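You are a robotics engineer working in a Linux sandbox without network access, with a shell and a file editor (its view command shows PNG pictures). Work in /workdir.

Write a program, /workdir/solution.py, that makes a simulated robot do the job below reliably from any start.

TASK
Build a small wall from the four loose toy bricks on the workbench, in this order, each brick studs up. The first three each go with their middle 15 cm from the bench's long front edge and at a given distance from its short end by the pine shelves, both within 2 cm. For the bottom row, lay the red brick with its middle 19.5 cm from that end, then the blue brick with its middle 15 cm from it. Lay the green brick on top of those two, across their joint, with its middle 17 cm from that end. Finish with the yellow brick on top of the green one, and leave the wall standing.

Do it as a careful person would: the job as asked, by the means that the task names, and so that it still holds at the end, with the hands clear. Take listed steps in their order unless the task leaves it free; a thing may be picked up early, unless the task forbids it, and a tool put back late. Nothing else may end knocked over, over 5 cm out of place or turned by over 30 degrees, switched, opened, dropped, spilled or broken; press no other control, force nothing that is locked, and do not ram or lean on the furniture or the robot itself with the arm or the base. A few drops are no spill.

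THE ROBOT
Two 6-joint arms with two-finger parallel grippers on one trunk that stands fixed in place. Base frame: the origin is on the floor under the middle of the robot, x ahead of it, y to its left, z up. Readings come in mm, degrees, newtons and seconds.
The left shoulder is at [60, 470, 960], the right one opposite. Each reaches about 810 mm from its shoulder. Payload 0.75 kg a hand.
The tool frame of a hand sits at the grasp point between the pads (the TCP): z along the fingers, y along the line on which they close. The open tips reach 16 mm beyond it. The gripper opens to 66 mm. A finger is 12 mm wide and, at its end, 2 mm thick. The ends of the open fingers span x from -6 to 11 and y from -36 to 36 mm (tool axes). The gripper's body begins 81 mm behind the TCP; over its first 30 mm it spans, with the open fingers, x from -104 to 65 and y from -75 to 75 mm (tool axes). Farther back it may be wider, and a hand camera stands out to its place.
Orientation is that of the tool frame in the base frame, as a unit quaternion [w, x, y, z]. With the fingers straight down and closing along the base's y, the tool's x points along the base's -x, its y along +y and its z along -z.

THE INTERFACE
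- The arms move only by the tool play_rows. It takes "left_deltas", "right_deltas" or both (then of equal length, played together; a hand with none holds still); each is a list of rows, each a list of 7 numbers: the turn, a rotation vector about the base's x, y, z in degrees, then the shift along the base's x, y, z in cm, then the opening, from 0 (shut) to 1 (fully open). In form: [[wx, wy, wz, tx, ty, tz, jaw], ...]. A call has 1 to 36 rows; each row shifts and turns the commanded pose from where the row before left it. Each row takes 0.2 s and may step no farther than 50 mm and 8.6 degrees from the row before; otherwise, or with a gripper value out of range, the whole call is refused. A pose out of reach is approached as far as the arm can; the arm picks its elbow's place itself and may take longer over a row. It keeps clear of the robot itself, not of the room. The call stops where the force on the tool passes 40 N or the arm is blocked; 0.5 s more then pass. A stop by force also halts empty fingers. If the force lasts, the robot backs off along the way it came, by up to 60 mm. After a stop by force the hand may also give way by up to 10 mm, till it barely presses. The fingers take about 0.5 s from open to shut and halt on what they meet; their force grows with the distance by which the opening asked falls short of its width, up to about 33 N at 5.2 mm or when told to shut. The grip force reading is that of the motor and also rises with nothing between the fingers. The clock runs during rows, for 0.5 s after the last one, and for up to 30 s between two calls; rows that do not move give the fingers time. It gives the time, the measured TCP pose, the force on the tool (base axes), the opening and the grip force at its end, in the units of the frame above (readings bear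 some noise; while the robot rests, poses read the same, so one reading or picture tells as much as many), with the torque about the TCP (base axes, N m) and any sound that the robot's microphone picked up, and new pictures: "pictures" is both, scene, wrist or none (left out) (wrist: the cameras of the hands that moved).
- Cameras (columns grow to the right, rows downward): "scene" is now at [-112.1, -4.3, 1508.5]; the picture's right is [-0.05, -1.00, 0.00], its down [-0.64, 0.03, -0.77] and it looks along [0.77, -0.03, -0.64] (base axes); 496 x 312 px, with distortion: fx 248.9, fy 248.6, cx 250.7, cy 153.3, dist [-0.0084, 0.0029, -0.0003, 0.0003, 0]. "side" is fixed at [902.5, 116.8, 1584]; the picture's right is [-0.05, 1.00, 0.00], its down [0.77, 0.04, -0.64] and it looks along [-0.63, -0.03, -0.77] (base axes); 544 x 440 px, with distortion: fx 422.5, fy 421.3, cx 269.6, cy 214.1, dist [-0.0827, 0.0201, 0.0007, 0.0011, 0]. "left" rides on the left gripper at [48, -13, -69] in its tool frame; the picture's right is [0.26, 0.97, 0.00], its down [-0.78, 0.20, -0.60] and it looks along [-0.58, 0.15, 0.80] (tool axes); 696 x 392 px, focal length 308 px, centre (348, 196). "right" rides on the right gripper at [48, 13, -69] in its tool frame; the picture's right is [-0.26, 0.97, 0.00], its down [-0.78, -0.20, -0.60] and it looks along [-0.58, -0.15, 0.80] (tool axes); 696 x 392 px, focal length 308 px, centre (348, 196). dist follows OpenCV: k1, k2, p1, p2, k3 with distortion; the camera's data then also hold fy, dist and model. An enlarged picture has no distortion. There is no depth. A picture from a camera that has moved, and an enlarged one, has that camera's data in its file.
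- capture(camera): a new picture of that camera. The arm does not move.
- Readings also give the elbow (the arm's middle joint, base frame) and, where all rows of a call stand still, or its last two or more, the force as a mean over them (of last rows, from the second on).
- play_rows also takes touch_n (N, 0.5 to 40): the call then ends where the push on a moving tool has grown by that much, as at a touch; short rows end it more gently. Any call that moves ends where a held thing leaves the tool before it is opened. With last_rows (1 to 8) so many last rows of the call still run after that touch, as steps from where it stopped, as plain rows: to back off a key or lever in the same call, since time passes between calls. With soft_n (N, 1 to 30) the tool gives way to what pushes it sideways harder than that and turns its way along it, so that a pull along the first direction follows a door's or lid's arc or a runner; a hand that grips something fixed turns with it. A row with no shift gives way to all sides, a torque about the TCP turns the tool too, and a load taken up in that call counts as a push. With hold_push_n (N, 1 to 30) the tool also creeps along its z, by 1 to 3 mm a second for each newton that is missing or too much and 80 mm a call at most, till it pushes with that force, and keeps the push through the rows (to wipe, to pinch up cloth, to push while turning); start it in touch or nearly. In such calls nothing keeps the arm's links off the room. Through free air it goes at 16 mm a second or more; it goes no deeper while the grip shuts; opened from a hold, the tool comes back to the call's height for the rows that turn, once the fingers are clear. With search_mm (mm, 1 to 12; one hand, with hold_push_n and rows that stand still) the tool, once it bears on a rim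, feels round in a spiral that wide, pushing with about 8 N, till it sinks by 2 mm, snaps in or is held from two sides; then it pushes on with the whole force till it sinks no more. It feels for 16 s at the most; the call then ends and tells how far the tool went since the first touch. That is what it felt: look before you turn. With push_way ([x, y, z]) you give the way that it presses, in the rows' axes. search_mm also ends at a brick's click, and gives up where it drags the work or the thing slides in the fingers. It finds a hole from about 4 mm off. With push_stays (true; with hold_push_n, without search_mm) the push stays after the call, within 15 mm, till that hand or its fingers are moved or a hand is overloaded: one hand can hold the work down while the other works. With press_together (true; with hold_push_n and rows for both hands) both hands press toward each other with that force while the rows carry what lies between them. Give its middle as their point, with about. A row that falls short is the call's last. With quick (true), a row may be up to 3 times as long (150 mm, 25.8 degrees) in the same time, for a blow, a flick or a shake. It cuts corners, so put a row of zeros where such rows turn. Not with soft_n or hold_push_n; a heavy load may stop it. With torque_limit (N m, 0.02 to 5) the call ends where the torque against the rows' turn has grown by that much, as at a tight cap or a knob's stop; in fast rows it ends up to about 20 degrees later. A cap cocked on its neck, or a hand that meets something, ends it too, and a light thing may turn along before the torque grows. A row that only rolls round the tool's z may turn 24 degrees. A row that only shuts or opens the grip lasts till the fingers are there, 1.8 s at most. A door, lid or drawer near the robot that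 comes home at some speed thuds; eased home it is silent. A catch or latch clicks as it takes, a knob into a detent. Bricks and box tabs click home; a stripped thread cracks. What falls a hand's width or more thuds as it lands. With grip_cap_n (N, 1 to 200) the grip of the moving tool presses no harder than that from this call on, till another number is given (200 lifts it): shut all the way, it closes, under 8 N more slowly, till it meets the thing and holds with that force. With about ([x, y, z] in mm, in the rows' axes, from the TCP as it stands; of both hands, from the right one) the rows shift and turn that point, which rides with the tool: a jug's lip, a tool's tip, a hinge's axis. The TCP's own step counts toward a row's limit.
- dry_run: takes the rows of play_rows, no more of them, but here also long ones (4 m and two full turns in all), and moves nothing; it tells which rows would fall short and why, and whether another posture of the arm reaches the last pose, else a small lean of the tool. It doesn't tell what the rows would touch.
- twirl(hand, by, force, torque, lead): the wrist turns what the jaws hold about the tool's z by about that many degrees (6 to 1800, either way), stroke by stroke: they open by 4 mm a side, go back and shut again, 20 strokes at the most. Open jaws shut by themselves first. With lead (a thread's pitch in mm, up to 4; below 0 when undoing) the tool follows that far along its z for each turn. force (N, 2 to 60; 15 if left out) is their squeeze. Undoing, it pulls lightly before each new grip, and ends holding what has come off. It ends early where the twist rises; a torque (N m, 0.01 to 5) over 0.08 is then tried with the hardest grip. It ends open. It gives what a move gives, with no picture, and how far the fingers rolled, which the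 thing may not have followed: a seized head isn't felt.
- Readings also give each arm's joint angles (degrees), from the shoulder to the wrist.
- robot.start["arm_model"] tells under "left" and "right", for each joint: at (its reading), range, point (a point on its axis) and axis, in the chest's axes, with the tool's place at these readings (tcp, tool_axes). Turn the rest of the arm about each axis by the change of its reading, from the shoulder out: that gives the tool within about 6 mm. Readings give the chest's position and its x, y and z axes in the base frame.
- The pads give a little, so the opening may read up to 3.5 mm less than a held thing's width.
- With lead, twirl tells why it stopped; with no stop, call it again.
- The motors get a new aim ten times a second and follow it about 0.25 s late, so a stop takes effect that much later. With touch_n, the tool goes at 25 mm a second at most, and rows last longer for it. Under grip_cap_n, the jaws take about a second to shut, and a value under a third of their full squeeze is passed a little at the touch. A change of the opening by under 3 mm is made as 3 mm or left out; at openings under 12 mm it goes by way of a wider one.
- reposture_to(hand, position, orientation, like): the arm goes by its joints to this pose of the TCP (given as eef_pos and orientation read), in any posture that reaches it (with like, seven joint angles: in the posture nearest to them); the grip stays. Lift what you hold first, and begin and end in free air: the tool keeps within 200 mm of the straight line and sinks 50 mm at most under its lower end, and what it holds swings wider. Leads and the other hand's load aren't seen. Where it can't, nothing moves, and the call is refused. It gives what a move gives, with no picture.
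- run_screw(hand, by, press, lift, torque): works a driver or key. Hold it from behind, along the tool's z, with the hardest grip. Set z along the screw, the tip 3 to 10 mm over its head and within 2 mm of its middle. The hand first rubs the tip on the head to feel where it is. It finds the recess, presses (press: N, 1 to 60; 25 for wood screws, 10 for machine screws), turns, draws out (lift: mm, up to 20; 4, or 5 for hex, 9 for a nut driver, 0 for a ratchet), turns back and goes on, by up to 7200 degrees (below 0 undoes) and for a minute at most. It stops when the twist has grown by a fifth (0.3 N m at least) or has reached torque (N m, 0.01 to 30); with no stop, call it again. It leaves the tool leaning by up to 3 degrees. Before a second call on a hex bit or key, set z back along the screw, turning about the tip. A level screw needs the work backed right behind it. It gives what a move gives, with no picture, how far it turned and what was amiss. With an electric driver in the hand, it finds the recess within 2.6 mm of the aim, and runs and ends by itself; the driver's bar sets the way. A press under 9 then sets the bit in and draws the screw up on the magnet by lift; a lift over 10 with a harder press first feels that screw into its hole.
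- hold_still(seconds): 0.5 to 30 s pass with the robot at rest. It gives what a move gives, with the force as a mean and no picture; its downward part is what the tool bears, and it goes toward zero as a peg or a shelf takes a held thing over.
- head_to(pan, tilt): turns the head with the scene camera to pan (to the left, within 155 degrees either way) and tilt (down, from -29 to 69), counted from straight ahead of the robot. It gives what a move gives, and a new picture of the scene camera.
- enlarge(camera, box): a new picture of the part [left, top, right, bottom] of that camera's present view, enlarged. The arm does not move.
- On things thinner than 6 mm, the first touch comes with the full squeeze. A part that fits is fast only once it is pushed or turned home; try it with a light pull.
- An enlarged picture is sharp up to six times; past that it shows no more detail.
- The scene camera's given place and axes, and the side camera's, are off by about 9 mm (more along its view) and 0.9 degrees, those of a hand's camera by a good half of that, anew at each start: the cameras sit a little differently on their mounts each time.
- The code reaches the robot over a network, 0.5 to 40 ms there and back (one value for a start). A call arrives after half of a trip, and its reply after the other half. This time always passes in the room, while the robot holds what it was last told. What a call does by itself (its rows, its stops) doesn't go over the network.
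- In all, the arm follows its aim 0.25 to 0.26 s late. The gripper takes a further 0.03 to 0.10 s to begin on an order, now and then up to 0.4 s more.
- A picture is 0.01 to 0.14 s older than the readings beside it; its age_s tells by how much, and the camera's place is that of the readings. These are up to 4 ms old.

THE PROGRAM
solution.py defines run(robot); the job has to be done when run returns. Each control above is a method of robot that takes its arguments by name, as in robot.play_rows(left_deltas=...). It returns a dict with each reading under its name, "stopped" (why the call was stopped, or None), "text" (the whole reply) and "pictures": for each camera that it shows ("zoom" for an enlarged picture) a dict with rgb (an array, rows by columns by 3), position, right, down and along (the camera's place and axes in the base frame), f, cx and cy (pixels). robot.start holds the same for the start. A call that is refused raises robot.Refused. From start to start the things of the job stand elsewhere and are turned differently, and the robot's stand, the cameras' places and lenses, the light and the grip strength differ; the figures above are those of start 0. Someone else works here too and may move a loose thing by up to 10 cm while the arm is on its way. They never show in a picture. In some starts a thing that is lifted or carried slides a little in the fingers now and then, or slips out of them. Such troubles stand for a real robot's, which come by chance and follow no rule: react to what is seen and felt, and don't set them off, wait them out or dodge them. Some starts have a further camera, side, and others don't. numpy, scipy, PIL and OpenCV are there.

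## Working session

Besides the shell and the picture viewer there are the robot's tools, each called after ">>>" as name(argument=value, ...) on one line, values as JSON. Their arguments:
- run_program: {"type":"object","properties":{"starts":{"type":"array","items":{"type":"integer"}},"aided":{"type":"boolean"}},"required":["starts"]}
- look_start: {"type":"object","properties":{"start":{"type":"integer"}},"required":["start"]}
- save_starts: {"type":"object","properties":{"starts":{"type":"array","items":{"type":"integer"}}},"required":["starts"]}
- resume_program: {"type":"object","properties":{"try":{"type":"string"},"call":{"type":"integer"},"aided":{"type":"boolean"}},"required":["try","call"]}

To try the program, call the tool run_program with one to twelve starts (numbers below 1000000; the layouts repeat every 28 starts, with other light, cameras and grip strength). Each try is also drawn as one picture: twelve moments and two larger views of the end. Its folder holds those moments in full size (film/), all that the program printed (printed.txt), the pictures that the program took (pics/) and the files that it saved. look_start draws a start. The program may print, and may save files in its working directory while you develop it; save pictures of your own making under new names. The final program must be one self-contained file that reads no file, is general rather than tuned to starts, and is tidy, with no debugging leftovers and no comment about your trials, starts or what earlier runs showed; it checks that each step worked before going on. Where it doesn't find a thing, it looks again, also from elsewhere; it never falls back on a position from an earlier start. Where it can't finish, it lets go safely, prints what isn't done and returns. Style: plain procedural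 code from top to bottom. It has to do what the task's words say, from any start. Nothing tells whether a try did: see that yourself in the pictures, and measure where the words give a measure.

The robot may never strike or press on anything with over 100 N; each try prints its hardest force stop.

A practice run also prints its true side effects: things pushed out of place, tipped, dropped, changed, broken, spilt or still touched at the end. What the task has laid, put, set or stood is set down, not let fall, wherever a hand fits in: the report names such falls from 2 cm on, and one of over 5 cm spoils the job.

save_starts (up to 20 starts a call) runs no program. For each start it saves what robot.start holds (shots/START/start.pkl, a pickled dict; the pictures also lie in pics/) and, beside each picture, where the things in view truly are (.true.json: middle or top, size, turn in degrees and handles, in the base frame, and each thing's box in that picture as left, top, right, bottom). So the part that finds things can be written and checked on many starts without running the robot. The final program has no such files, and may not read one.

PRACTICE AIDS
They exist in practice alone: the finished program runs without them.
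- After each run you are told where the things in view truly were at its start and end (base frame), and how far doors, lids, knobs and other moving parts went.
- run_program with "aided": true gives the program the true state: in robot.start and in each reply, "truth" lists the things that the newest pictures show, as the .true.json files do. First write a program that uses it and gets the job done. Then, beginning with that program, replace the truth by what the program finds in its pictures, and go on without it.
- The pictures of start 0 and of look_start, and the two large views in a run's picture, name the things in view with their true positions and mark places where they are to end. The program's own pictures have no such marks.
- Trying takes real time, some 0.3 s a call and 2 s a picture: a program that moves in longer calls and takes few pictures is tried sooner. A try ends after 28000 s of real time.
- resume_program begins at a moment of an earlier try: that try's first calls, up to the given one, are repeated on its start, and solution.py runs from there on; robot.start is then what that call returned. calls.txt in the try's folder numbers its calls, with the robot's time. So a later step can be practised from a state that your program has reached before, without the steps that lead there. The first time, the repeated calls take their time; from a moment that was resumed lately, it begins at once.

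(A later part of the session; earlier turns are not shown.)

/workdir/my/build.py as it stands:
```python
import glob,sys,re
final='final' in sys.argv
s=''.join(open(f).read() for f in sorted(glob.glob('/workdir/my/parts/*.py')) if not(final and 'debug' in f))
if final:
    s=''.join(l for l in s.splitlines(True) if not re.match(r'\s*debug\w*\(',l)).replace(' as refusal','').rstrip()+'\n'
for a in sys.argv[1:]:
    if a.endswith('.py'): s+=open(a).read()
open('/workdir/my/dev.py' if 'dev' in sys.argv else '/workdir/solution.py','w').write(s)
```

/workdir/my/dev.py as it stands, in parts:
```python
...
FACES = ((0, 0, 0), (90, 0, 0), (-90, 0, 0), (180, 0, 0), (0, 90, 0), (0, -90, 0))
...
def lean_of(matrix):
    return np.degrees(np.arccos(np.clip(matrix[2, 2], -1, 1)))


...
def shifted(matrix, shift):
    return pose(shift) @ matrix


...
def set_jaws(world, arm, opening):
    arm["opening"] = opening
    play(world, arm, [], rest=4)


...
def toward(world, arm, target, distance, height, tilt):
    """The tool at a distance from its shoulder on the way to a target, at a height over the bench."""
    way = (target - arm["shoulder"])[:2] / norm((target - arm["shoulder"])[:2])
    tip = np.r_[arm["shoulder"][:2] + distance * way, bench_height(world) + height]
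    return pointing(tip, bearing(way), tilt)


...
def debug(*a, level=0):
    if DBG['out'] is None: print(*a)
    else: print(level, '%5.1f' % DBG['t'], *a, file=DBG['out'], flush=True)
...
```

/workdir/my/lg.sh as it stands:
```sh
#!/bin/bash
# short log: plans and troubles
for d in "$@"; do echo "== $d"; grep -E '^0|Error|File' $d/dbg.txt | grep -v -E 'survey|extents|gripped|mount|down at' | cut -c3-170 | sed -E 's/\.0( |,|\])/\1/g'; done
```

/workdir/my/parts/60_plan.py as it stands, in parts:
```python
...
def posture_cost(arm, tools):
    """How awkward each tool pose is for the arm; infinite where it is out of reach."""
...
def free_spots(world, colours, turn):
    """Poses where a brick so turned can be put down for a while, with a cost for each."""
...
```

>>> run_program(starts=[56,57,58,59,60,61,62,63,64,65])

```text
start 56: the program ran to its end; ended at 262 s after 157 calls; force stops 0; side effects: none; picture: runs/021_start56/film.png
truly, at the start (base frame, mm): building block middle [652.0, 140.0, 867.0], turned 139.0 degrees; building block middle [508.0, -1.0, 867.0], turned 44.0 degrees; building block middle [414.0, 66.0, 867.0], turned 137.0 degrees; building block middle [311.0, 88.0, 867.0], turned -16.0 degrees; wood screw middle [548.0, -131.0, 898.0], slid to 0.0 (shut 0.0, open 15.0); batten with a screw middle [548.0, -131.0, 877.0], turned -135.0 degrees; orange-banded battery pack middle [589.0, -23.0, 885.0], turned -135.0 degrees; cordless driver trigger middle [640.0, -100.0, 885.0], slid to -0.0 (shut 0.0, open 8.0); cordless driver chuck middle [624.0, -175.0, 885.0], turned to 0.0 degrees (shut 0.0, open 360.0); cordless driver middle [638.0, -94.0, 885.0], turned -135.0 degrees
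truly, at the end (base frame, mm): building block middle [508.0, 90.0, 867.0], turned -135.0 degrees; bare front strip of the workbench top [1096.0, 714.0, 860.0], turned -135.0 degrees; building block middle [477.0, 58.0, 867.0], turned 45.0 degrees; building block middle [494.0, 73.0, 881.0], turned -136.0 degrees; building block middle [494.0, 73.0, 895.0], turned 45.0 degrees; wood screw middle [548.0, -131.0, 898.0], slid to 0.0 (shut 0.0, open 15.0); batten with a screw middle [548.0, -131.0, 877.0], turned -135.0 degrees; cordless driver chuck middle [624.0, -175.0, 885.0], turned to 0.0 degrees (shut 0.0, open 360.0); building block middle [538.0, -603.0, 1091.0], turned -125.0 degrees; building block middle [508.0, -570.0, 811.0], turned -126.0 degrees; building block middle [545.0, -536.0, 811.0], turned -136.0 degrees; building block middle [469.0, -608.0, 811.0], turned -142.0 degrees; building block middle [611.0, -526.0, 1091.0], turned -145.0 degrees
truly, parts that move: wood screw slides from 0 (shut) to 15 (open) mm: 0 at the start, 0 to 0 on the way, 0 at the end; cordless driver trigger slides from 0 (shut) to 8 (open) mm: -0 at the start, -0 to -0 on the way, -0 at the end; cordless driver chuck turns from 0 (shut) to 360 (open) degrees: 0 at the start, 0 to 0 on the way, 0 at the end; battery charger drain key slides from 0 (shut) to 3 (open) mm: -0 at the start, -0 to -0 on the way, -0 at the end; bench drawer marked drivers slides from 0 (shut) to 464 (open) mm: 0 at the start, 0 to 0 on the way, 0 at the end; battery tester test key slides from 0 (shut) to 3 (open) mm: -0 at the start, -0 to -0 on the way, -0 at the end
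red: row 1, 19.3 cm from the end, 15.1 cm from the front
blue: row 1, 14.9 cm from the end, 15.1 cm from the front
green: row 2, 17.2 cm from the end, 15.2 cm from the front
yellow: row 3, 17.2 cm from the end, 15.2 cm from the front

start 57: the program ran to its end; ended at 229 s after 152 calls; force stops 0; side effects: none; picture: runs/021_start57/film.png
truly, at the start (base frame, mm): building block middle [485.0, 187.0, 867.0], turned 16.0 degrees; bare front strip of the workbench top [1131.0, 679.0, 860.0], turned -135.0 degrees; building block middle [386.0, 44.0, 867.0], turned 118.0 degrees; building block middle [531.0, 141.0, 867.0], turned -82.0 degrees; building block middle [481.0, 98.0, 867.0], turned 173.0 degrees; wood screw middle [583.0, -166.0, 898.0], slid to 0.0 (shut 0.0, open 15.0); batten with a screw middle [583.0, -166.0, 877.0], turned -135.0 degrees; orange-banded battery pack middle [624.0, -58.0, 885.0], turned -135.0 degrees; cordless driver trigger middle [675.0, -135.0, 885.0], slid to -0.0 (shut 0.0, open 8.0); cordless driver chuck middle [659.0, -211.0, 885.0], turned to 0.0 degrees (shut 0.0, open 360.0); cordless driver middle [674.0, -129.0, 885.0], turned -135.0 degrees
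truly, at the end (base frame, mm): building block middle [546.0, 57.0, 867.0], turned 45.0 degrees; bare front strip of the workbench top [1131.0, 679.0, 860.0], turned -135.0 degrees; building block middle [515.0, 24.0, 867.0], turned 45.0 degrees; building block middle [532.0, 40.0, 881.0], turned -135.0 degrees; building block middle [532.0, 39.0, 895.0], turned -135.0 degrees; wood screw middle [583.0, -166.0, 898.0], slid to 0.0 (shut 0.0, open 15.0); batten with a screw middle [583.0, -166.0, 877.0], turned -135.0 degrees
truly, parts that move: wood screw slides from 0 (shut) to 15 (open) mm: 0 at the start, 0 to 0 on the way, 0 at the end; cordless driver trigger slides from 0 (shut) to 8 (open) mm: -0 at the start, -0 to -0 on the way, -0 at the end; cordless driver chuck turns from 0 (shut) to 360 (open) degrees: 0 at the start, 0 to 0 on the way, 0 at the end; bench drawer marked drivers slides from 0 (shut) to 464 (open) mm: 0 at the start, 0 to 0 on the way, 0 at the end; battery charger drain key slides from 0 (shut) to 3 (open) mm: -0 at the start, -0 to -0 on the way, -0 at the end
red: row 1, 19.7 cm from the end, 15.3 cm from the front
blue: row 1, 15.1 cm from the end, 15.3 cm from the front
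green: row 2, 17.5 cm from the end, 15.4 cm from the front
yellow: row 3, 17.4 cm from the end, 15.5 cm from the front

start 58: the program ran to its end; ended at 225 s after 147 calls; force stops 0; side effects: none; picture: runs/021_start58/film.png
truly, at the start (base frame, mm): building block middle [614.0, 228.0, 867.0], turned 74.0 degrees; building block middle [447.0, -4.0, 867.0], turned -81.0 degrees; building block middle [433.0, 143.0, 867.0], turned 12.0 degrees; building block middle [483.0, 73.0, 867.0], turned 65.0 degrees; wood screw middle [583.0, -166.0, 898.0], slid to 0.0 (shut 0.0, open 15.0); batten with a screw middle [583.0, -166.0, 877.0], turned -135.0 degrees; orange-banded battery pack middle [624.0, -58.0, 885.0], turned -135.0 degrees
truly, at the end (base frame, mm): building block middle [545.0, 55.0, 867.0], turned 45.0 degrees; bare front strip of the workbench top [1131.0, 679.0, 860.0], turned -135.0 degrees; building block middle [514.0, 24.0, 867.0], turned -135.0 degrees; building block middle [529.0, 39.0, 881.0], turned 45.0 degrees; building block middle [530.0, 38.0, 895.0], turned 45.0 degrees; wood screw middle [583.0, -166.0, 898.0], slid to 0.0 (shut 0.0, open 15.0); batten with a screw middle [583.0, -166.0, 877.0], turned -135.0 degrees
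truly, parts that move: wood screw slides from 0 (shut) to 15 (open) mm: 0 at the start, 0 to 0 on the way, 0 at the end; cordless driver chuck turns from 0 (shut) to 360 (open) degrees: 0 at the start, 0 to 0 on the way, 0 at the end; battery charger drain key slides from 0 (shut) to 3 (open) mm: -0 at the start, -0 to -0 on the way, -0 at the end; bench drawer marked drivers slides from 0 (shut) to 464 (open) mm: 0 at the start, 0 to 0 on the way, 0 at the end; battery tester test key slides from 0 (shut) to 3 (open) mm: -0 at the start, -0 to -0 on the way, -0 at the end; cordless driver trigger slides from 0 (shut) to 8 (open) mm: -0 at the start, -0 to -0 on the way, -0 at the end
red: row 1, 19.5 cm from the end, 15.3 cm from the front
blue: row 1, 15.1 cm from the end, 15.3 cm from the front
green: row 2, 17.2 cm from the end, 15.2 cm from the front
yellow: row 3, 17.2 cm from the end, 15.3 cm from the front

start 59: the program ran to its end; ended at 253 s after 164 calls; force stops 0; side effects: none; picture: runs/021_start59/film.png
truly, at the start (base frame, mm): building block middle [596.0, 131.0, 867.0], turned -28.0 degrees; building block middle [370.0, 60.0, 867.0], turned -17.0 degrees; building block middle [467.0, 240.0, 867.0], turned -123.0 degrees; building block middle [423.0, 127.0, 867.0], turned -94.0 degrees; wood screw middle [548.0, -131.0, 898.0], slid to 0.0 (shut 0.0, open 15.0); batten with a screw middle [548.0, -131.0, 877.0], turned -135.0 degrees; orange-banded battery pack middle [589.0, -23.0, 885.0], turned -135.0 degrees; cordless driver trigger middle [640.0, -100.0, 885.0], slid to -0.0 (shut 0.0, open 8.0); cordless driver chuck middle [624.0, -175.0, 885.0], turned to 0.0 degrees (shut 0.0, open 360.0); cordless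 driver middle [638.0, -94.0, 885.0], turned -135.0 degrees
truly, at the end (base frame, mm): building block middle [510.0, 92.0, 867.0], turned 45.0 degrees; bare front strip of the workbench top [1096.0, 714.0, 860.0], turned -135.0 degrees; building block middle [479.0, 59.0, 867.0], turned 45.0 degrees; building block middle [497.0, 74.0, 881.0], turned -135.0 degrees; building block middle [497.0, 74.0, 895.0], turned -135.0 degrees; wood screw middle [548.0, -131.0, 898.0], slid to 0.0 (shut 0.0, open 15.0); batten with a screw middle [548.0, -131.0, 877.0], turned -135.0 degrees; cordless driver chuck middle [624.0, -175.0, 885.0], turned to 0.0 degrees (shut 0.0, open 360.0); building block middle [538.0, -603.0, 1091.0], turned -125.0 degrees; building block middle [611.0, -526.0, 1091.0], turned -145.0 degrees; building block middle [469.0, -608.0, 811.0], turned -142.0 degrees
truly, parts that move: wood screw slides from 0 (shut) to 15 (open) mm: 0 at the start, 0 to 0 on the way, 0 at the end; cordless driver trigger slides from 0 (shut) to 8 (open) mm: -0 at the start, -0 to -0 on the way, -0 at the end; cordless driver chuck turns from 0 (shut) to 360 (open) degrees: 0 at the start, 0 to 0 on the way, 0 at the end; battery charger drain key slides from 0 (shut) to 3 (open) mm: -0 at the start, -0 to -0 on the way, -0 at the end; bench drawer marked drivers slides from 0 (shut) to 464 (open) mm: 0 at the start, 0 to 0 on the way, 0 at the end
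red: row 1, 19.6 cm from the end, 15.1 cm from the front
blue: row 1, 15.0 cm from the end, 15.3 cm from the front
green: row 2, 17.4 cm from the end, 15.5 cm from the front
yellow: row 3, 17.4 cm from the end, 15.5 cm from the front

start 60: the program ran to its end; ended at 246 s after 160 calls; force stops 0; side effects: none; picture: runs/021_start60/film.png
truly, at the start (base frame, mm): building block middle [643.0, 171.0, 867.0], turned -21.0 degrees; bare front strip of the workbench top [1131.0, 679.0, 860.0], turned -135.0 degrees; building block middle [449.0, 26.0, 867.0], turned 179.0 degrees; building block middle [443.0, 92.0, 867.0], turned 29.0 degrees; building block middle [387.0, 42.0, 867.0], turned -149.0 degrees; wood screw middle [583.0, -166.0, 898.0], slid to 0.0 (shut 0.0, open 15.0); batten with a screw middle [583.0, -166.0, 877.0], turned -135.0 degrees; orange-banded battery pack middle [624.0, -58.0, 885.0], turned -135.0 degrees; cordless driver chuck middle [659.0, -211.0, 885.0], turned to 0.0 degrees (shut 0.0, open 360.0); cordless driver trigger middle [675.0, -135.0, 885.0], slid to -0.0 (shut 0.0, open 8.0); cordless driver middle [674.0, -129.0, 885.0], turned -135.0 degrees; white-banded battery pack middle [725.0, -286.0, 880.0], turned -135.0 degrees
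truly, at the end (base frame, mm): building block middle [546.0, 54.0, 867.0], turned 45.0 degrees; bare front strip of the workbench top [1131.0, 679.0, 860.0], turned -135.0 degrees; building block middle [515.0, 22.0, 867.0], turned -135.0 degrees; building block middle [531.0, 38.0, 881.0], turned 45.0 degrees; building block middle [533.0, 38.0, 895.0], turned -135.0 degrees; wood screw middle [583.0, -166.0, 898.0], slid to 0.0 (shut 0.0, open 15.0); batten with a screw middle [583.0, -166.0, 877.0], turned -135.0 degrees; cordless driver chuck middle [659.0, -211.0, 885.0], turned to 0.0 degrees (shut 0.0, open 360.0)
truly, parts that move: wood screw slides from 0 (shut) to 15 (open) mm: 0 at the start, 0 to 0 on the way, 0 at the end; cordless driver chuck turns from 0 (shut) to 360 (open) degrees: 0 at the start, 0 to 0 on the way, 0 at the end; cordless driver trigger slides from 0 (shut) to 8 (open) mm: -0 at the start, -0 to -0 on the way, -0 at the end; bench drawer marked drivers slides from 0 (shut) to 464 (open) mm: 0 at the start, 0 to 0 on the way, 0 at the end; battery charger drain key slides from 0 (shut) to 3 (open) mm: -0 at the start, -0 to -0 on the way, -0 at the end; battery tester test key slides from 0 (shut) to 3 (open) mm: -0 at the start, -0 to -0 on the way, -0 at the end
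red: row 1, 19.5 cm from the end, 15.4 cm from the front
blue: row 1, 15.0 cm from the end, 15.6 cm from the front
green: row 2, 17.2 cm from the end, 15.5 cm from the front
yellow: row 3, 17.4 cm from the end, 15.7 cm from the front

start 61: the program ran to its end; ended at 220 s after 144 calls; force stops 0; side effects: none; picture: runs/021_start61/film.png
truly, at the start (base frame, mm): building block middle [539.0, 133.0, 867.0], turned 115.0 degrees; bare front strip of the workbench top [1131.0, 679.0, 860.0], turned -135.0 degrees; building block middle [547.0, -42.0, 867.0], turned 54.0 degrees; building block middle [647.0, 173.0, 867.0], turned -140.0 degrees; building block middle [440.0, 76.0, 867.0], turned 85.0 degrees; wood screw middle [583.0, -166.0, 898.0], slid to 0.0 (shut 0.0, open 15.0); batten with a screw middle [583.0, -166.0, 877.0], turned -135.0 degrees; orange-banded battery pack middle [624.0, -58.0, 885.0], turned -135.0 degrees; cordless driver trigger middle [675.0, -135.0, 885.0], slid to -0.0 (shut 0.0, open 8.0); cordless driver chuck middle [659.0, -211.0, 885.0], turned to 0.0 degrees (shut 0.0, open 360.0); cordless driver middle [674.0, -129.0, 885.0], turned -135.0 degrees
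truly, at the end (base frame, mm): building block middle [545.0, 57.0, 867.0], turned 45.0 degrees; bare front strip of the workbench top [1131.0, 679.0, 860.0], turned -135.0 degrees; building block middle [513.0, 26.0, 867.0], turned 45.0 degrees; building block middle [527.0, 42.0, 881.0], turned -135.0 degrees; building block middle [528.0, 41.0, 895.0], turned 45.0 degrees; wood screw middle [583.0, -166.0, 898.0], slid to 0.0 (shut 0.0, open 15.0); batten with a screw middle [583.0, -166.0, 877.0], turned -135.0 degrees
truly, parts that move: wood screw slides from 0 (shut) to 15 (open) mm: 0 at the start, 0 to 0 on the way, 0 at the end; cordless driver trigger slides from 0 (shut) to 8 (open) mm: -0 at the start, -0 to -0 on the way, -0 at the end; cordless driver chuck turns from 0 (shut) to 360 (open) degrees: 0 at the start, 0 to 0 on the way, 0 at the end; bench drawer marked drivers slides from 0 (shut) to 464 (open) mm: 0 at the start, 0 to 0 on the way, 0 at the end; battery charger drain key slides from 0 (shut) to 3 (open) mm: -0 at the start, -0 to -0 on the way, -0 at the end; battery tester test key slides from 0 (shut) to 3 (open) mm: -0 at the start, -0 to -0 on the way, -0 at the end
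red: row 1, 19.6 cm from the end, 15.1 cm from the front
blue: row 1, 15.1 cm from the end, 15.0 cm from the front
green: row 2, 17.2 cm from the end, 14.9 cm from the front
yellow: row 3, 17.2 cm from the end, 15.1 cm from the front

start 62: the program ran to its end; ended at 214 s after 140 calls; force stops 0; side effects: none; picture: runs/021_start62/film.png
truly, at the start (base frame, mm): building block middle [642.0, 79.0, 867.0], turned -111.0 degrees; building block middle [473.0, -60.0, 867.0], turned 159.0 degrees; building block middle [598.0, 264.0, 867.0], turned 164.0 degrees; building block middle [437.0, 55.0, 867.0], turned -17.0 degrees; wood screw middle [583.0, -166.0, 898.0], slid to 0.0 (shut 0.0, open 15.0); batten with a screw middle [583.0, -166.0, 877.0], turned -135.0 degrees; orange-banded battery pack middle [624.0, -58.0, 885.0], turned -135.0 degrees; cordless driver chuck middle [659.0, -211.0, 885.0], turned to 0.0 degrees (shut 0.0, open 360.0); cordless driver trigger middle [675.0, -135.0, 885.0], slid to -0.0 (shut 0.0, open 8.0); cordless driver middle [674.0, -129.0, 885.0], turned -135.0 degrees
truly, at the end (base frame, mm): building block middle [543.0, 55.0, 867.0], turned -135.0 degrees; bare front strip of the workbench top [1131.0, 679.0, 860.0], turned -135.0 degrees; building block middle [511.0, 23.0, 867.0], turned -135.0 degrees; building block middle [527.0, 39.0, 881.0], turned -135.0 degrees; building block middle [528.0, 38.0, 895.0], turned 45.0 degrees; wood screw middle [583.0, -166.0, 898.0], slid to 0.0 (shut 0.0, open 15.0); batten with a screw middle [583.0, -166.0, 877.0], turned -135.0 degrees; cordless driver chuck middle [659.0, -211.0, 885.0], turned to 0.0 degrees (shut 0.0, open 360.0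)
truly, parts that move: wood screw slides from 0 (shut) to 15 (open) mm: 0 at the start, 0 to 0 on the way, 0 at the end; cordless driver chuck turns from 0 (shut) to 360 (open) degrees: 0 at the start, 0 to 0 on the way, 0 at the end; cordless driver trigger slides from 0 (shut) to 8 (open) mm: -0 at the start, -0 to -0 on the way, -0 at the end; battery charger drain key slides from 0 (shut) to 3 (open) mm: -0 at the start, -0 to -0 on the way, -0 at the end; bench drawer marked drivers slides from 0 (shut) to 464 (open) mm: 0 at the start, 0 to 0 on the way, 0 at the end
red: row 1, 19.4 cm from the end, 15.1 cm from the front
blue: row 1, 14.9 cm from the end, 15.2 cm from the front
green: row 2, 17.1 cm from the end, 15.1 cm from the front
yellow: row 3, 17.1 cm from the end, 15.3 cm from the front

start 63: the program ran to its end; ended at 212 s after 136 calls; force stops 0; side effects: none; picture: runs/021_start63/film.png
truly, at the start (base frame, mm): building block middle [506.0, 260.0, 867.0], turned 39.0 degrees; building block middle [419.0, 39.0, 867.0], turned 45.0 degrees; building block middle [437.0, 205.0, 867.0], turned 109.0 degrees; building block middle [343.0, 118.0, 867.0], turned -54.0 degrees; wood screw middle [583.0, -95.0, 898.0], slid to 0.0 (shut 0.0, open 15.0); batten with a screw middle [583.0, -95.0, 877.0], turned -135.0 degrees; orange-banded battery pack middle [624.0, 12.0, 885.0], turned -135.0 degrees; cordless driver trigger middle [675.0, -64.0, 885.0], slid to -0.0 (shut 0.0, open 8.0); cordless driver chuck middle [659.0, -140.0, 885.0], turned to 0.0 degrees (shut 0.0, open 360.0)
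truly, at the end (base frame, mm): building block middle [545.0, 127.0, 867.0], turned 45.0 degrees; bare front strip of the workbench top [1131.0, 750.0, 860.0], turned -135.0 degrees; building block middle [516.0, 93.0, 867.0], turned 45.0 degrees; building block middle [533.0, 108.0, 881.0], turned 45.0 degrees; building block middle [533.0, 109.0, 895.0], turned -135.0 degrees; wood screw middle [583.0, -95.0, 898.0], slid to 0.0 (shut 0.0, open 15.0); batten with a screw middle [583.0, -95.0, 877.0], turned -135.0 degrees; building block middle [573.0, -568.0, 1091.0], turned -125.0 degrees; building block middle [544.0, -535.0, 811.0], turned -126.0 degrees
truly, parts that move: wood screw slides from 0 (shut) to 15 (open) mm: 0 at the start, 0 to 0 on the way, 0 at the end; cordless driver trigger slides from 0 (shut) to 8 (open) mm: -0 at the start, -0 to -0 on the way, -0 at the end; cordless driver chuck turns from 0 (shut) to 360 (open) degrees: 0 at the start, 0 to 0 on the way, 0 at the end; bench drawer marked drivers slides from 0 (shut) to 464 (open) mm: 0 at the start, 0 to 0 on the way, 0 at the end; battery charger drain key slides from 0 (shut) to 3 (open) mm: -0 at the start, -0 to -0 on the way, -0 at the end
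red: row 1, 19.6 cm from the end, 15.2 cm from the front
blue: row 1, 15.1 cm from the end, 15.5 cm from the front
green: row 2, 17.4 cm from the end, 15.6 cm from the front
yellow: row 3, 17.4 cm from the end, 15.6 cm from the front

start 64: the program ran to its end; ended at 319 s after 201 calls; force stops 0; side effects: none; picture: runs/021_start64/film.png
truly, at the start (base frame, mm): building block middle [670.0, 139.0, 867.0], turned -58.0 degrees; building block middle [462.0, -71.0, 867.0], turned -94.0 degrees; building block middle [415.0, 136.0, 867.0], turned 130.0 degrees; building block middle [455.0, 153.0, 867.0], turned 151.0 degrees; wood screw middle [548.0, -131.0, 898.0], slid to 0.0 (shut 0.0, open 15.0); batten with a screw middle [548.0, -131.0, 877.0], turned -135.0 degrees; orange-banded battery pack middle [589.0, -23.0, 885.0], turned -135.0 degrees; cordless driver chuck middle [624.0, -175.0, 885.0], turned to 0.0 degrees (shut 0.0, open 360.0); cordless driver trigger middle [640.0, -100.0, 885.0], slid to -0.0 (shut 0.0, open 8.0); cordless driver middle [638.0, -94.0, 885.0], turned -135.0 degrees
truly, at the end (base frame, mm): building block middle [509.0, 91.0, 867.0], turned 45.0 degrees; bare front strip of the workbench top [1096.0, 714.0, 860.0], turned -135.0 degrees; building block middle [478.0, 58.0, 867.0], turned 45.0 degrees; building block middle [494.0, 74.0, 881.0], turned 45.0 degrees; building block middle [494.0, 75.0, 895.0], turned -135.0 degrees; wood screw middle [548.0, -131.0, 898.0], slid to 0.0 (shut 0.0, open 15.0); batten with a screw middle [548.0, -131.0, 877.0], turned -135.0 degrees; building block middle [510.0, -574.0, 1091.0], turned -139.0 degrees; building block middle [473.0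, -613.0, 1091.0], turned -144.0 degrees; building block middle [538.0, -603.0, 1091.0], turned -125.0 degrees; cordless driver chuck middle [624.0, -175.0, 885.0], turned to 0.0 degrees (shut 0.0, open 360.0); building block middle [611.0, -526.0, 1091.0], turned -145.0 degrees; building block middle [508.0, -570.0, 811.0], turned -126.0 degrees; building block middle [469.0, -608.0, 811.0], turned -142.0 degrees; building block middle [545.0, -536.0, 811.0], turned -136.0 degrees; building block middle [354.0, -728.0, 1091.0], turned -147.0 degrees
truly, parts that move: wood screw slides from 0 (shut) to 15 (open) mm: 0 at the start, 0 to 0 on the way, 0 at the end; cordless driver chuck turns from 0 (shut) to 360 (open) degrees: 0 at the start, 0 to 0 on the way, 0 at the end; cordless driver trigger slides from 0 (shut) to 8 (open) mm: -0 at the start, -0 to -0 on the way, -0 at the end; battery charger drain key slides from 0 (shut) to 3 (open) mm: -0 at the start, -0 to -0 on the way, -0 at the end; bench drawer marked drivers slides from 0 (shut) to 464 (open) mm: 0 at the start, 0 to 0 on the way, 0 at the end; battery tester test key slides from 0 (shut) to 3 (open) mm: -0 at the start, -0 to -0 on the way, -0 at the end
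red: row 1, 19.5 cm from the end, 15.1 cm from the front
blue: row 1, 15.0 cm from the end, 15.2 cm from the front
green: row 2, 17.2 cm from the end, 15.2 cm from the front
yellow: row 3, 17.3 cm from the end, 15.2 cm from the front

start 65: the program ran to its end; ended at 209 s after 138 calls; force stops 0; side effects: none; picture: runs/021_start65/film.png
truly, at the start (base frame, mm): building block middle [607.0, 122.0, 867.0], turned 55.0 degrees; building block middle [465.0, -81.0, 867.0], turned 78.0 degrees; building block middle [518.0, 134.0, 867.0], turned 178.0 degrees; building block middle [414.0, 69.0, 867.0], turned 49.0 degrees; wood screw middle [583.0, -166.0, 898.0], slid to 0.0 (shut 0.0, open 15.0); batten with a screw middle [583.0, -166.0, 877.0], turned -135.0 degrees; orange-banded battery pack middle [624.0, -58.0, 885.0], turned -135.0 degrees; cordless driver trigger middle [675.0, -135.0, 885.0], slid to -0.0 (shut 0.0, open 8.0); cordless driver chuck middle [659.0, -211.0, 885.0], turned to 0.0 degrees (shut 0.0, open 360.0)
truly, at the end (base frame, mm): building block middle [545.0, 56.0, 867.0], turned 45.0 degrees; bare front strip of the workbench top [1131.0, 679.0, 860.0], turned -135.0 degrees; building block middle [514.0, 26.0, 867.0], turned 45.0 degrees; building block middle [531.0, 41.0, 881.0], turned -135.0 degrees; building block middle [529.0, 40.0, 895.0], turned 45.0 degrees; wood screw middle [583.0, -166.0, 898.0], slid to 0.0 (shut 0.0, open 15.0); batten with a screw middle [583.0, -166.0, 877.0], turned -135.0 degrees; cordless driver chuck middle [659.0, -211.0, 885.0], turned to 0.0 degrees (shut 0.0, open 360.0)
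truly, parts that move: wood screw slides from 0 (shut) to 15 (open) mm: 0 at the start, 0 to 0 on the way, 0 at the end; cordless driver trigger slides from 0 (shut) to 8 (open) mm: -0 at the start, -0 to -0 on the way, -0 at the end; cordless driver chuck turns from 0 (shut) to 360 (open) degrees: 0 at the start, 0 to 0 on the way, 0 at the end; bench drawer marked drivers slides from 0 (shut) to 464 (open) mm: 0 at the start, 0 to 0 on the way, 0 at the end; battery charger drain key slides from 0 (shut) to 3 (open) mm: -0 at the start, -0 to -0 on the way, -0 at the end
red: row 1, 19.6 cm from the end, 15.2 cm from the front
blue: row 1, 15.2 cm from the end, 15.1 cm from the front
green: row 2, 17.5 cm from the end, 15.3 cm from the front
yellow: row 3, 17.3 cm from the end, 15.1 cm from the front
```

```bash
cd /workdir; cp solution.py my/good_021.py; my/lg.sh runs/021_* | grep -v -E 'PLAN [0-9]|pushed|cpu' | cut -c1-110; for d in runs/021_*; do grep -c PLAN $d/dbg.txt; done | tr '\n' ' '; grep -h 'grip change' runs/021_*/dbg.txt | wc -l
```

```text
== runs/021_start56
== runs/021_start57
 76.7 PICK: seen False [0.2 0.3 0.3 0.  0.  0. ]
 76.7 MOVE FAILED None 66.0
== runs/021_start58
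 48.8    grip change [-0.  -0.3 -4.1 -0.6  0.   0.6] width 38.7
131.7 REFOUND green [220.7  47.6  -0. ] 0
131.7 PICK: seen True [-6.3 57.   3.8 -0.3 -0.1 -0.4]
131.7 MOVE FAILED None 65.8
== runs/021_start59
== runs/021_start60
== runs/021_start61
 33.9 REFOUND red [272.1  37.3   0. ] 0
 33.9 PICK: seen True [-5.8 60.1  3.  -0.5 -0.  -1.1]
 33.9 MOVE FAILED None 65.7
 63.2    grip change [-0.   0.4 -2.4  2.2  0.2  0.3] width 38.8
== runs/021_start62
== runs/021_start63
187.4    grip change [ 0.   0.7 -2.1  2.7 -0.3  0.9] width 38.8
== runs/021_start64
== runs/021_start65
6 7 7 6 6 7 6 5 8 6 135
```

```bash
cd /workdir && cat > my/x_drop.py <<'E'
_travel = travel
INJ = dict(n=0, rng=None)
def travel(world, arm, target):
    if INJ['rng'] is None: INJ['rng'] = np.random.default_rng(int(abs(world['robot'].start['pictures']['scene']['position'][0]) * 1000) + SEED)
    rng = INJ['rng']
    if not arm['held'] or INJ['n'] >= 3 or rng.random() > 0.55: return _travel(world, arm, target)
    INJ['n'] += 1; kind = rng.choice(KINDS); debug('INJECT', kind, arm['held'], arm['width'])
    if kind == 'near':
        _travel(world, arm, shifted(target, np.r_[rng.normal(0, 11, 2), 10]))
    else:
        spots, cost = free_spots(world, world['bricks'], FACES[0]); d = norm((spots[:, :3, 3] - arm['shoulder'])[:, :2], axis=1)
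        tilt = 180 - lean_of(inv(arm['grip'])); spot = spots[np.argmin(cost + d / 60)][:3, 3]; dist = norm((spot - arm['shoulder'])[:2])
        for new, h in ((tilt - 60, 40), (tilt - 50, 40), (tilt + 55, 70)):
            t = toward(world, arm, spot, dist, h, new)
            if np.isfinite(posture_cost(arm, t)): _travel(world, arm, t); debug('   tilt', round(tilt), round(new)); break
    set_jaws(world, arm, arm['width'] + 12); set_jaws(world, arm, 0)
    return False
SEED = 0; KINDS = ['near', 'near', 'tip']
E
python3 my/build.py my/x_drop.py
```

```text
(no output)
```

>>> run_program(starts=[7,3,12,13], aided=true)

```text
start 7: the program ran to its end; ended at 213 s after 131 calls; force stops 0; side effects: none; picture: runs/022_start7/film.png
truly, at the start (base frame, mm): building block middle [506.0, 260.0, 867.0], turned 39.0 degrees; building block middle [419.0, 39.0, 867.0], turned 45.0 degrees; building block middle [437.0, 205.0, 867.0], turned 109.0 degrees; building block middle [343.0, 118.0, 867.0], turned -54.0 degrees; wood screw middle [583.0, -95.0, 898.0], slid to 0.0 (shut 0.0, open 15.0); batten with a screw middle [583.0, -95.0, 877.0], turned -135.0 degrees; orange-banded battery pack middle [624.0, 12.0, 885.0], turned -135.0 degrees; cordless driver trigger middle [675.0, -64.0, 885.0], slid to -0.0 (shut 0.0, open 8.0); cordless driver chuck middle [659.0, -140.0, 885.0], turned to 0.0 degrees (shut 0.0, open 360.0); cordless driver middle [674.0, -58.0, 885.0], turned -135.0 degrees; white-banded battery pack middle [725.0, -216.0, 880.0], turned -135.0 degrees
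truly, at the end (base frame, mm): building block middle [536.0, 128.0, 867.0], turned 47.0 degrees; bare front strip of the workbench top [1131.0, 750.0, 860.0], turned -135.0 degrees; building block middle [508.0, 94.0, 867.0], turned 45.0 degrees; building block middle [524.0, 111.0, 881.0], turned 45.0 degrees; building block middle [525.0, 111.0, 895.0], turned -135.0 degrees; wood screw middle [583.0, -95.0, 898.0], slid to 0.0 (shut 0.0, open 15.0); batten with a screw middle [583.0, -95.0, 877.0], turned -135.0 degrees; building block middle [573.0, -568.0, 1091.0], turned -125.0 degrees; building block middle [544.0, -535.0, 811.0], turned -126.0 degrees
truly, parts that move: wood screw slides from 0 (shut) to 15 (open) mm: 0 at the start, 0 to 0 on the way, 0 at the end; cordless driver trigger slides from 0 (shut) to 8 (open) mm: -0 at the start, -0 to -0 on the way, -0 at the end; cordless driver chuck turns from 0 (shut) to 360 (open) degrees: 0 at the start, 0 to 0 on the way, 0 at the end; bench drawer marked drivers slides from 0 (shut) to 464 (open) mm: 0 at the start, 0 to 0 on the way, 0 at the end; battery charger drain key slides from 0 (shut) to 3 (open) mm: -0 at the start, -0 to -0 on the way, -0 at the end
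red: row 1, 19.1 cm from the end, 14.4 cm from the front
blue: row 1, 14.6 cm from the end, 14.8 cm from the front
green: row 2, 17.0 cm from the end, 14.7 cm from the front
yellow: row 3, 17.0 cm from the end, 14.8 cm from the front

start 3: the program ran to its end; ended at 298 s after 192 calls; force stops 0; side effects: none; picture: runs/022_start3/film.png
truly, at the start (base frame, mm): building block middle [596.0, 131.0, 867.0], turned -28.0 degrees; building block middle [370.0, 60.0, 867.0], turned -17.0 degrees; building block middle [467.0, 240.0, 867.0], turned -123.0 degrees; building block middle [423.0, 127.0, 867.0], turned -94.0 degrees; wood screw middle [548.0, -131.0, 898.0], slid to 0.0 (shut 0.0, open 15.0); batten with a screw middle [548.0, -131.0, 877.0], turned -135.0 degrees; orange-banded battery pack middle [589.0, -23.0, 885.0], turned -135.0 degrees; cordless driver trigger middle [640.0, -100.0, 885.0], slid to -0.0 (shut 0.0, open 8.0); cordless driver chuck middle [624.0, -175.0, 885.0], turned to 0.0 degrees (shut 0.0, open 360.0); cordless driver middle [638.0, -94.0, 885.0], turned -135.0 degrees; white-banded battery pack middle [689.0, -251.0, 880.0], turned -135.0 degrees
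truly, at the end (base frame, mm): building block middle [506.0, 90.0, 867.0], turned 47.0 degrees; bare front strip of the workbench top [1096.0, 714.0, 860.0], turned -135.0 degrees; building block middle [478.0, 60.0, 867.0], turned 46.0 degrees; building block middle [491.0, 76.0, 881.0], turned -124.0 degrees; building block middle [491.0, 76.0, 895.0], turned -135.0 degrees; wood screw middle [548.0, -131.0, 898.0], slid to 0.0 (shut 0.0, open 15.0); batten with a screw middle [548.0, -131.0, 877.0], turned -135.0 degrees; cordless driver chuck middle [624.0, -175.0, 885.0], turned to 0.0 degrees (shut 0.0, open 360.0); building block middle [538.0, -603.0, 1091.0], turned -125.0 degrees; building block middle [611.0, -526.0, 1091.0], turned -145.0 degrees
truly, parts that move: wood screw slides from 0 (shut) to 15 (open) mm: 0 at the start, 0 to 0 on the way, 0 at the end; cordless driver trigger slides from 0 (shut) to 8 (open) mm: -0 at the start, -0 to -0 on the way, -0 at the end; cordless driver chuck turns from 0 (shut) to 360 (open) degrees: 0 at the start, 0 to 0 on the way, 0 at the end; battery charger drain key slides from 0 (shut) to 3 (open) mm: -0 at the start, -0 to -0 on the way, -0 at the end; bench drawer marked drivers slides from 0 (shut) to 464 (open) mm: 0 at the start, 0 to 0 on the way, 0 at the end
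red: row 1, 19.2 cm from the end, 15.0 cm from the front
blue: row 1, 15.0 cm from the end, 15.1 cm from the front
green: row 2, 17.1 cm from the end, 14.9 cm from the front
yellow: row 3, 17.2 cm from the end, 14.9 cm from the front

start 12: the program ran to its end; ended at 288 s after 187 calls; force stops 0; side effects: none; picture: runs/022_start12/film.png
truly, at the start (base frame, mm): building block middle [616.0, 166.0, 867.0], turned 169.0 degrees; building block middle [411.0, 33.0, 867.0], turned 76.0 degrees; building block middle [606.0, 243.0, 867.0], turned 37.0 degrees; building block middle [317.0, 78.0, 867.0], turned -53.0 degrees; wood screw middle [548.0, -131.0, 898.0], slid to 0.0 (shut 0.0, open 15.0); batten with a screw middle [548.0, -131.0, 877.0], turned -135.0 degrees; orange-banded battery pack middle [589.0, -23.0, 885.0], turned -135.0 degrees; cordless driver trigger middle [640.0, -100.0, 885.0], slid to -0.0 (shut 0.0, open 8.0); cordless driver chuck middle [624.0, -175.0, 885.0], turned to 0.0 degrees (shut 0.0, open 360.0); cordless driver middle [638.0, -94.0, 885.0], turned -135.0 degrees
truly, at the end (base frame, mm): building block middle [508.0, 92.0, 867.0], turned -135.0 degrees; bare front strip of the workbench top [1096.0, 714.0, 860.0], turned -135.0 degrees; building block middle [478.0, 59.0, 867.0], turned 46.0 degrees; building block middle [497.0, 73.0, 881.0], turned 45.0 degrees; building block middle [496.0, 73.0, 895.0], turned 45.0 degrees; wood screw middle [548.0, -131.0, 898.0], slid to 0.0 (shut 0.0, open 15.0); batten with a screw middle [548.0, -131.0, 877.0], turned -135.0 degrees; cordless driver chuck middle [624.0, -175.0, 885.0], turned to 0.0 degrees (shut 0.0, open 360.0); building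 block middle [538.0, -603.0, 1091.0], turned -125.0 degrees; building block middle [545.0, -536.0, 811.0], turned -136.0 degrees; building block middle [611.0, -526.0, 1091.0], turned -145.0 degrees
truly, parts that move: wood screw slides from 0 (shut) to 15 (open) mm: 0 at the start, 0 to 0 on the way, 0 at the end; cordless driver trigger slides from 0 (shut) to 8 (open) mm: -0 at the start, -0 to -0 on the way, -0 at the end; cordless driver chuck turns from 0 (shut) to 360 (open) degrees: 0 at the start, 0 to 0 on the way, 0 at the end; bench drawer marked drivers slides from 0 (shut) to 464 (open) mm: 0 at the start, 0 to 0 on the way, 0 at the end; battery charger drain key slides from 0 (shut) to 3 (open) mm: -0 at the start, -0 to -0 on the way, -0 at the end; battery tester test key slides from 0 (shut) to 3 (open) mm: -0 at the start, -0 to -0 on the way, -0 at the end
red: row 1, 19.4 cm from the end, 15.1 cm from the front
blue: row 1, 14.9 cm from the end, 15.3 cm from the front
green: row 2, 17.3 cm from the end, 15.6 cm from the front
yellow: row 3, 17.3 cm from the end, 15.6 cm from the front

start 13: the program ran to its end; ended at 334 s after 208 calls; force stops 0; side effects: none; picture: runs/022_start13/film.png
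truly, at the start (base frame, mm): building block middle [608.0, 143.0, 867.0], turned -105.0 degrees; building block middle [565.0, -30.0, 867.0], turned -4.0 degrees; building block middle [486.0, 132.0, 867.0], turned 0.0 degrees; building block middle [411.0, 88.0, 867.0], turned -79.0 degrees; wood screw middle [583.0, -166.0, 898.0], slid to 0.0 (shut 0.0, open 15.0); batten with a screw middle [583.0, -166.0, 877.0], turned -135.0 degrees; orange-banded battery pack middle [624.0, -58.0, 885.0], turned -135.0 degrees; cordless driver trigger middle [675.0, -135.0, 885.0], slid to -0.0 (shut 0.0, open 8.0); cordless driver chuck middle [659.0, -211.0, 885.0], turned to 0.0 degrees (shut 0.0, open 360.0); cordless driver middle [674.0, -129.0, 885.0], turned -135.0 degrees
truly, at the end (base frame, mm): building block middle [544.0, 57.0, 867.0], turned -135.0 degrees; bare front strip of the workbench top [1131.0, 679.0, 860.0], turned -135.0 degrees; building block middle [513.0, 25.0, 867.0], turned 45.0 degrees; building block middle [528.0, 39.0, 881.0], turned 45.0 degrees; building block middle [530.0, 39.0, 895.0], turned -134.0 degrees; wood screw middle [583.0, -166.0, 898.0], slid to 0.0 (shut 0.0, open 15.0); batten with a screw middle [583.0, -166.0, 877.0], turned -135.0 degrees; cordless driver chuck middle [659.0, -211.0, 885.0], turned to 0.0 degrees (shut 0.0, open 360.0)
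truly, parts that move: wood screw slides from 0 (shut) to 15 (open) mm: 0 at the start, 0 to 0 on the way, 0 at the end; cordless driver trigger slides from 0 (shut) to 8 (open) mm: -0 at the start, -0 to -0 on the way, -0 at the end; cordless driver chuck turns from 0 (shut) to 360 (open) degrees: 0 at the start, 0 to 0 on the way, 0 at the end; battery charger drain key slides from 0 (shut) to 3 (open) mm: -0 at the start, -0 to -0 on the way, -0 at the end; bench drawer marked drivers slides from 0 (shut) to 464 (open) mm: 0 at the start, 0 to 0 on the way, 0 at the end
red: row 1, 19.6 cm from the end, 15.1 cm from the front
blue: row 1, 15.1 cm from the end, 15.1 cm from the front
green: row 2, 17.2 cm from the end, 15.2 cm from the front
yellow: row 3, 17.3 cm from the end, 15.3 cm from the front
```

```bash
cd /workdir && cat > my/lg2.sh <<'E'
#!/bin/bash
# log with the surveys that follow troubles
for d in "$@"; do echo "== $d"; grep -E '^0|Error|File' $d/dbg.txt | grep -v -E 'extents|gripped|mount|down at|pushed|cpu' | awk '/survey/{if(p)print; p=0; next} {print; if($0!~/PLAN/)p=1}' | cut -c3- | sed -E 's/bench \[[^]]*\] //; s/([0-9])\.[0-9]?([] ,])/\1\2/g; s/ +/ /g; s/ slide 0//; s/ room 13//; s/-0([] ,])/0\1/g' | cut -c1-130; done
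E
chmod +x my/lg2.sh; my/lg2.sh runs/022_*
```

```text
== runs/022_start12
 0 PLAN 0 red left size 20 tilt 30 cost 2 ([290, 70, 0], -211, 0)
 24 PLAN 0 red left size 20 tilt 25 cost 2 ([290, 70, 0], -211, 0)
 42 INJECT near red 18.9
 50 LAY: no pose False
 50 MOVE FAILED red 0.0
 55 survey 20 r [304 53 0 ] -26/0 b [ 83 123 0 ] 31/0 g [369 112 0 ] -8/0 y [49 24 0 ] 82/0
 55 PLAN 0 red left size 40 tilt 15 cost 0 wall
 71 INJECT near red 38.9
 80 LAY: no pose False
 80 MOVE FAILED red 0.0
 85 survey 29 r [196 165 0 ] 14/0 b [ 83 123 0 ] 31/0 g [370 112 0 ] -8/0 y [49 24 0 ] 82/0
 85 PLAN 0 red left size 40 tilt 30 cost 0 wall
102 INJECT near red 38.9
108 LAY: no pose False
108 MOVE FAILED red 0.0
113 survey 38 r [187 135 0 ] -7/0 b [ 83 123 0 ] 31/0 g [370 112 0 ] -8/0 y [49 24 0 ] 82/0
113 PLAN 0 red left size 40 tilt 15 cost 0 wall
150 PLAN 1 blue left size 40 tilt 15 cost 0 wall
201 PLAN 2 green left size 40 tilt 20 cost 0 wall
239 PLAN 3 yellow left size 40 tilt 15 cost 0 wall
== runs/022_start13
 0 PLAN 0 red left size 40 tilt 25 cost 0 wall
 25 PLAN 0 red left size 40 tilt 30 cost 0 wall
 44 INJECT near red 39.0
 52 LAY: no pose False
 52 MOVE FAILED red 0.0
 58 survey 20 r [212 167 0 ] 1/0 b [147 226 0 ] -49/0 g [207 56 0 ] -45/0 y [123 33 0 ] 56/0
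 58 PLAN 0 red left size 40 tilt 30 cost 1 wall
 78 INJECT near red 39.0
 87 LAY: no pose False
 87 MOVE FAILED red 0.0
 92 survey 29 r [199 128 0 ] 1/0 b [147 226 0 ] -49/0 g [207 56 0 ] -45/0 y [123 33 0 ] 56/0
 92 PLAN 0 red left size 40 tilt 25 cost 1 wall
101 REFOUND red [119 93 0 ] 0
101 PICK: seen True [ 32 -78 -15 1 0 3]
101 MOVE FAILED None 66.0
110 survey 35 r [119 94 0 ] -2/0 b [147 226 0 ] -49/0 g [207 56 0 ] -45/0 y [123 33 0 ] 56/0
110 PLAN 0 red left size 40 tilt 25 cost 2 wall
152 PLAN 1 blue right size 20 tilt 40 cost 2 wall
170 PLAN 1 blue right size 20 tilt 40 cost 2 wall
187 INJECT tip blue 19.0
192 LAY: no pose False
192 MOVE FAILED blue 19.0
212 survey 63 r [195 150 0 ] 0/0 b [138 220 0 ] -28/0 g [207 56 0 ] -45/0 y [123 33 0 ] 56/0
212 PLAN 1 blue right size 20 tilt 35 cost 1 wall
253 PLAN 2 green left size 40 tilt 30 cost 0 wall
292 PLAN 3 yellow left size 40 tilt 30 cost 0 wall
313 grip change [ 0 0 -2 3 0 0] width 39.0
333 survey 99 r [195 151 0] 0/0 b [150 151 0 ] -1/0 g [172 152 14] -0/0 y [172 153 28 ] 1/0
== runs/022_start3
 0 PLAN 0 red left size 20 tilt 25 cost 2 wall
 24 PLAN 0 red left size 20 tilt 25 cost 2 ([320, 95, 0], -210, 0)
 41 INJECT near red 18.9
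 49 LAY: no pose False
 49 MOVE FAILED red 0.0
 54 survey 20 r [312 92 0 ] -30/0 b [74 74 0 ] -61/0 g [271 16 0 ] 12/0 y [159 64 0 ] 41/0
 54 PLAN 0 red left size 40 tilt 20 cost 0 wall
 94 PLAN 1 blue left size 40 tilt 15 cost 0 wall
109 INJECT near blue 38.9
117 LAY: no pose False
117 MOVE FAILED blue 0.0
122 survey 41 r [193 151 0 ] 2/0 b [142 159 0 ] -27/0 g [271 16 0 ] 12/0 y [159 64 0 ] 41/0
122 PLAN 1 blue right size 20 tilt 40 cost 1 wall
142 PLAN 1 blue right size 20 tilt 40 cost 1 wall
185 PLAN 2 green left size 40 tilt 20 cost 0 wall
224 PLAN 3 yellow left size 40 tilt 20 cost 0 wall
239 INJECT near yellow 38.9
247 LAY: no pose False
247 MOVE FAILED yellow 0.0
253 survey 80 r [192 150 0] 2/1 b [150 151 0 ] 1/0 g [171 148 14 ] 10/0 y [179 147 28] 1/0
253 PLAN 3 yellow left size 40 tilt 20 cost 2 wall
== runs/022_start7
 0 PLAN 0 red left size 40 tilt 20 cost 0 wall
 27 PLAN 0 red left size 40 tilt 20 cost 0 wall
 42 INJECT near red 38.7
 51 LAY: no pose False
 51 MOVE FAILED red 0.0
 57 survey 20 r [191 145 0 ] 2/0 b [ 44 123 0 ] -0/0 g [174 19 0 ] 64/0 y [45 14 0] 81/6
 57 PLAN 1 blue left size 40 tilt 20 cost 0 wall
116 PLAN 2 green left size 40 tilt 15 cost 0 wall
164 PLAN 3 yellow left size 40 tilt 20 cost 0 wall
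184 grip change [ 0 -1 0 -5 0 0] width 39.0
212 survey 60 r [190 144 0 ] 3/0 b [146 148 0 ] -1/0 g [169 147 14 ] 0/1 y [170 147 28 ] -0/0
```

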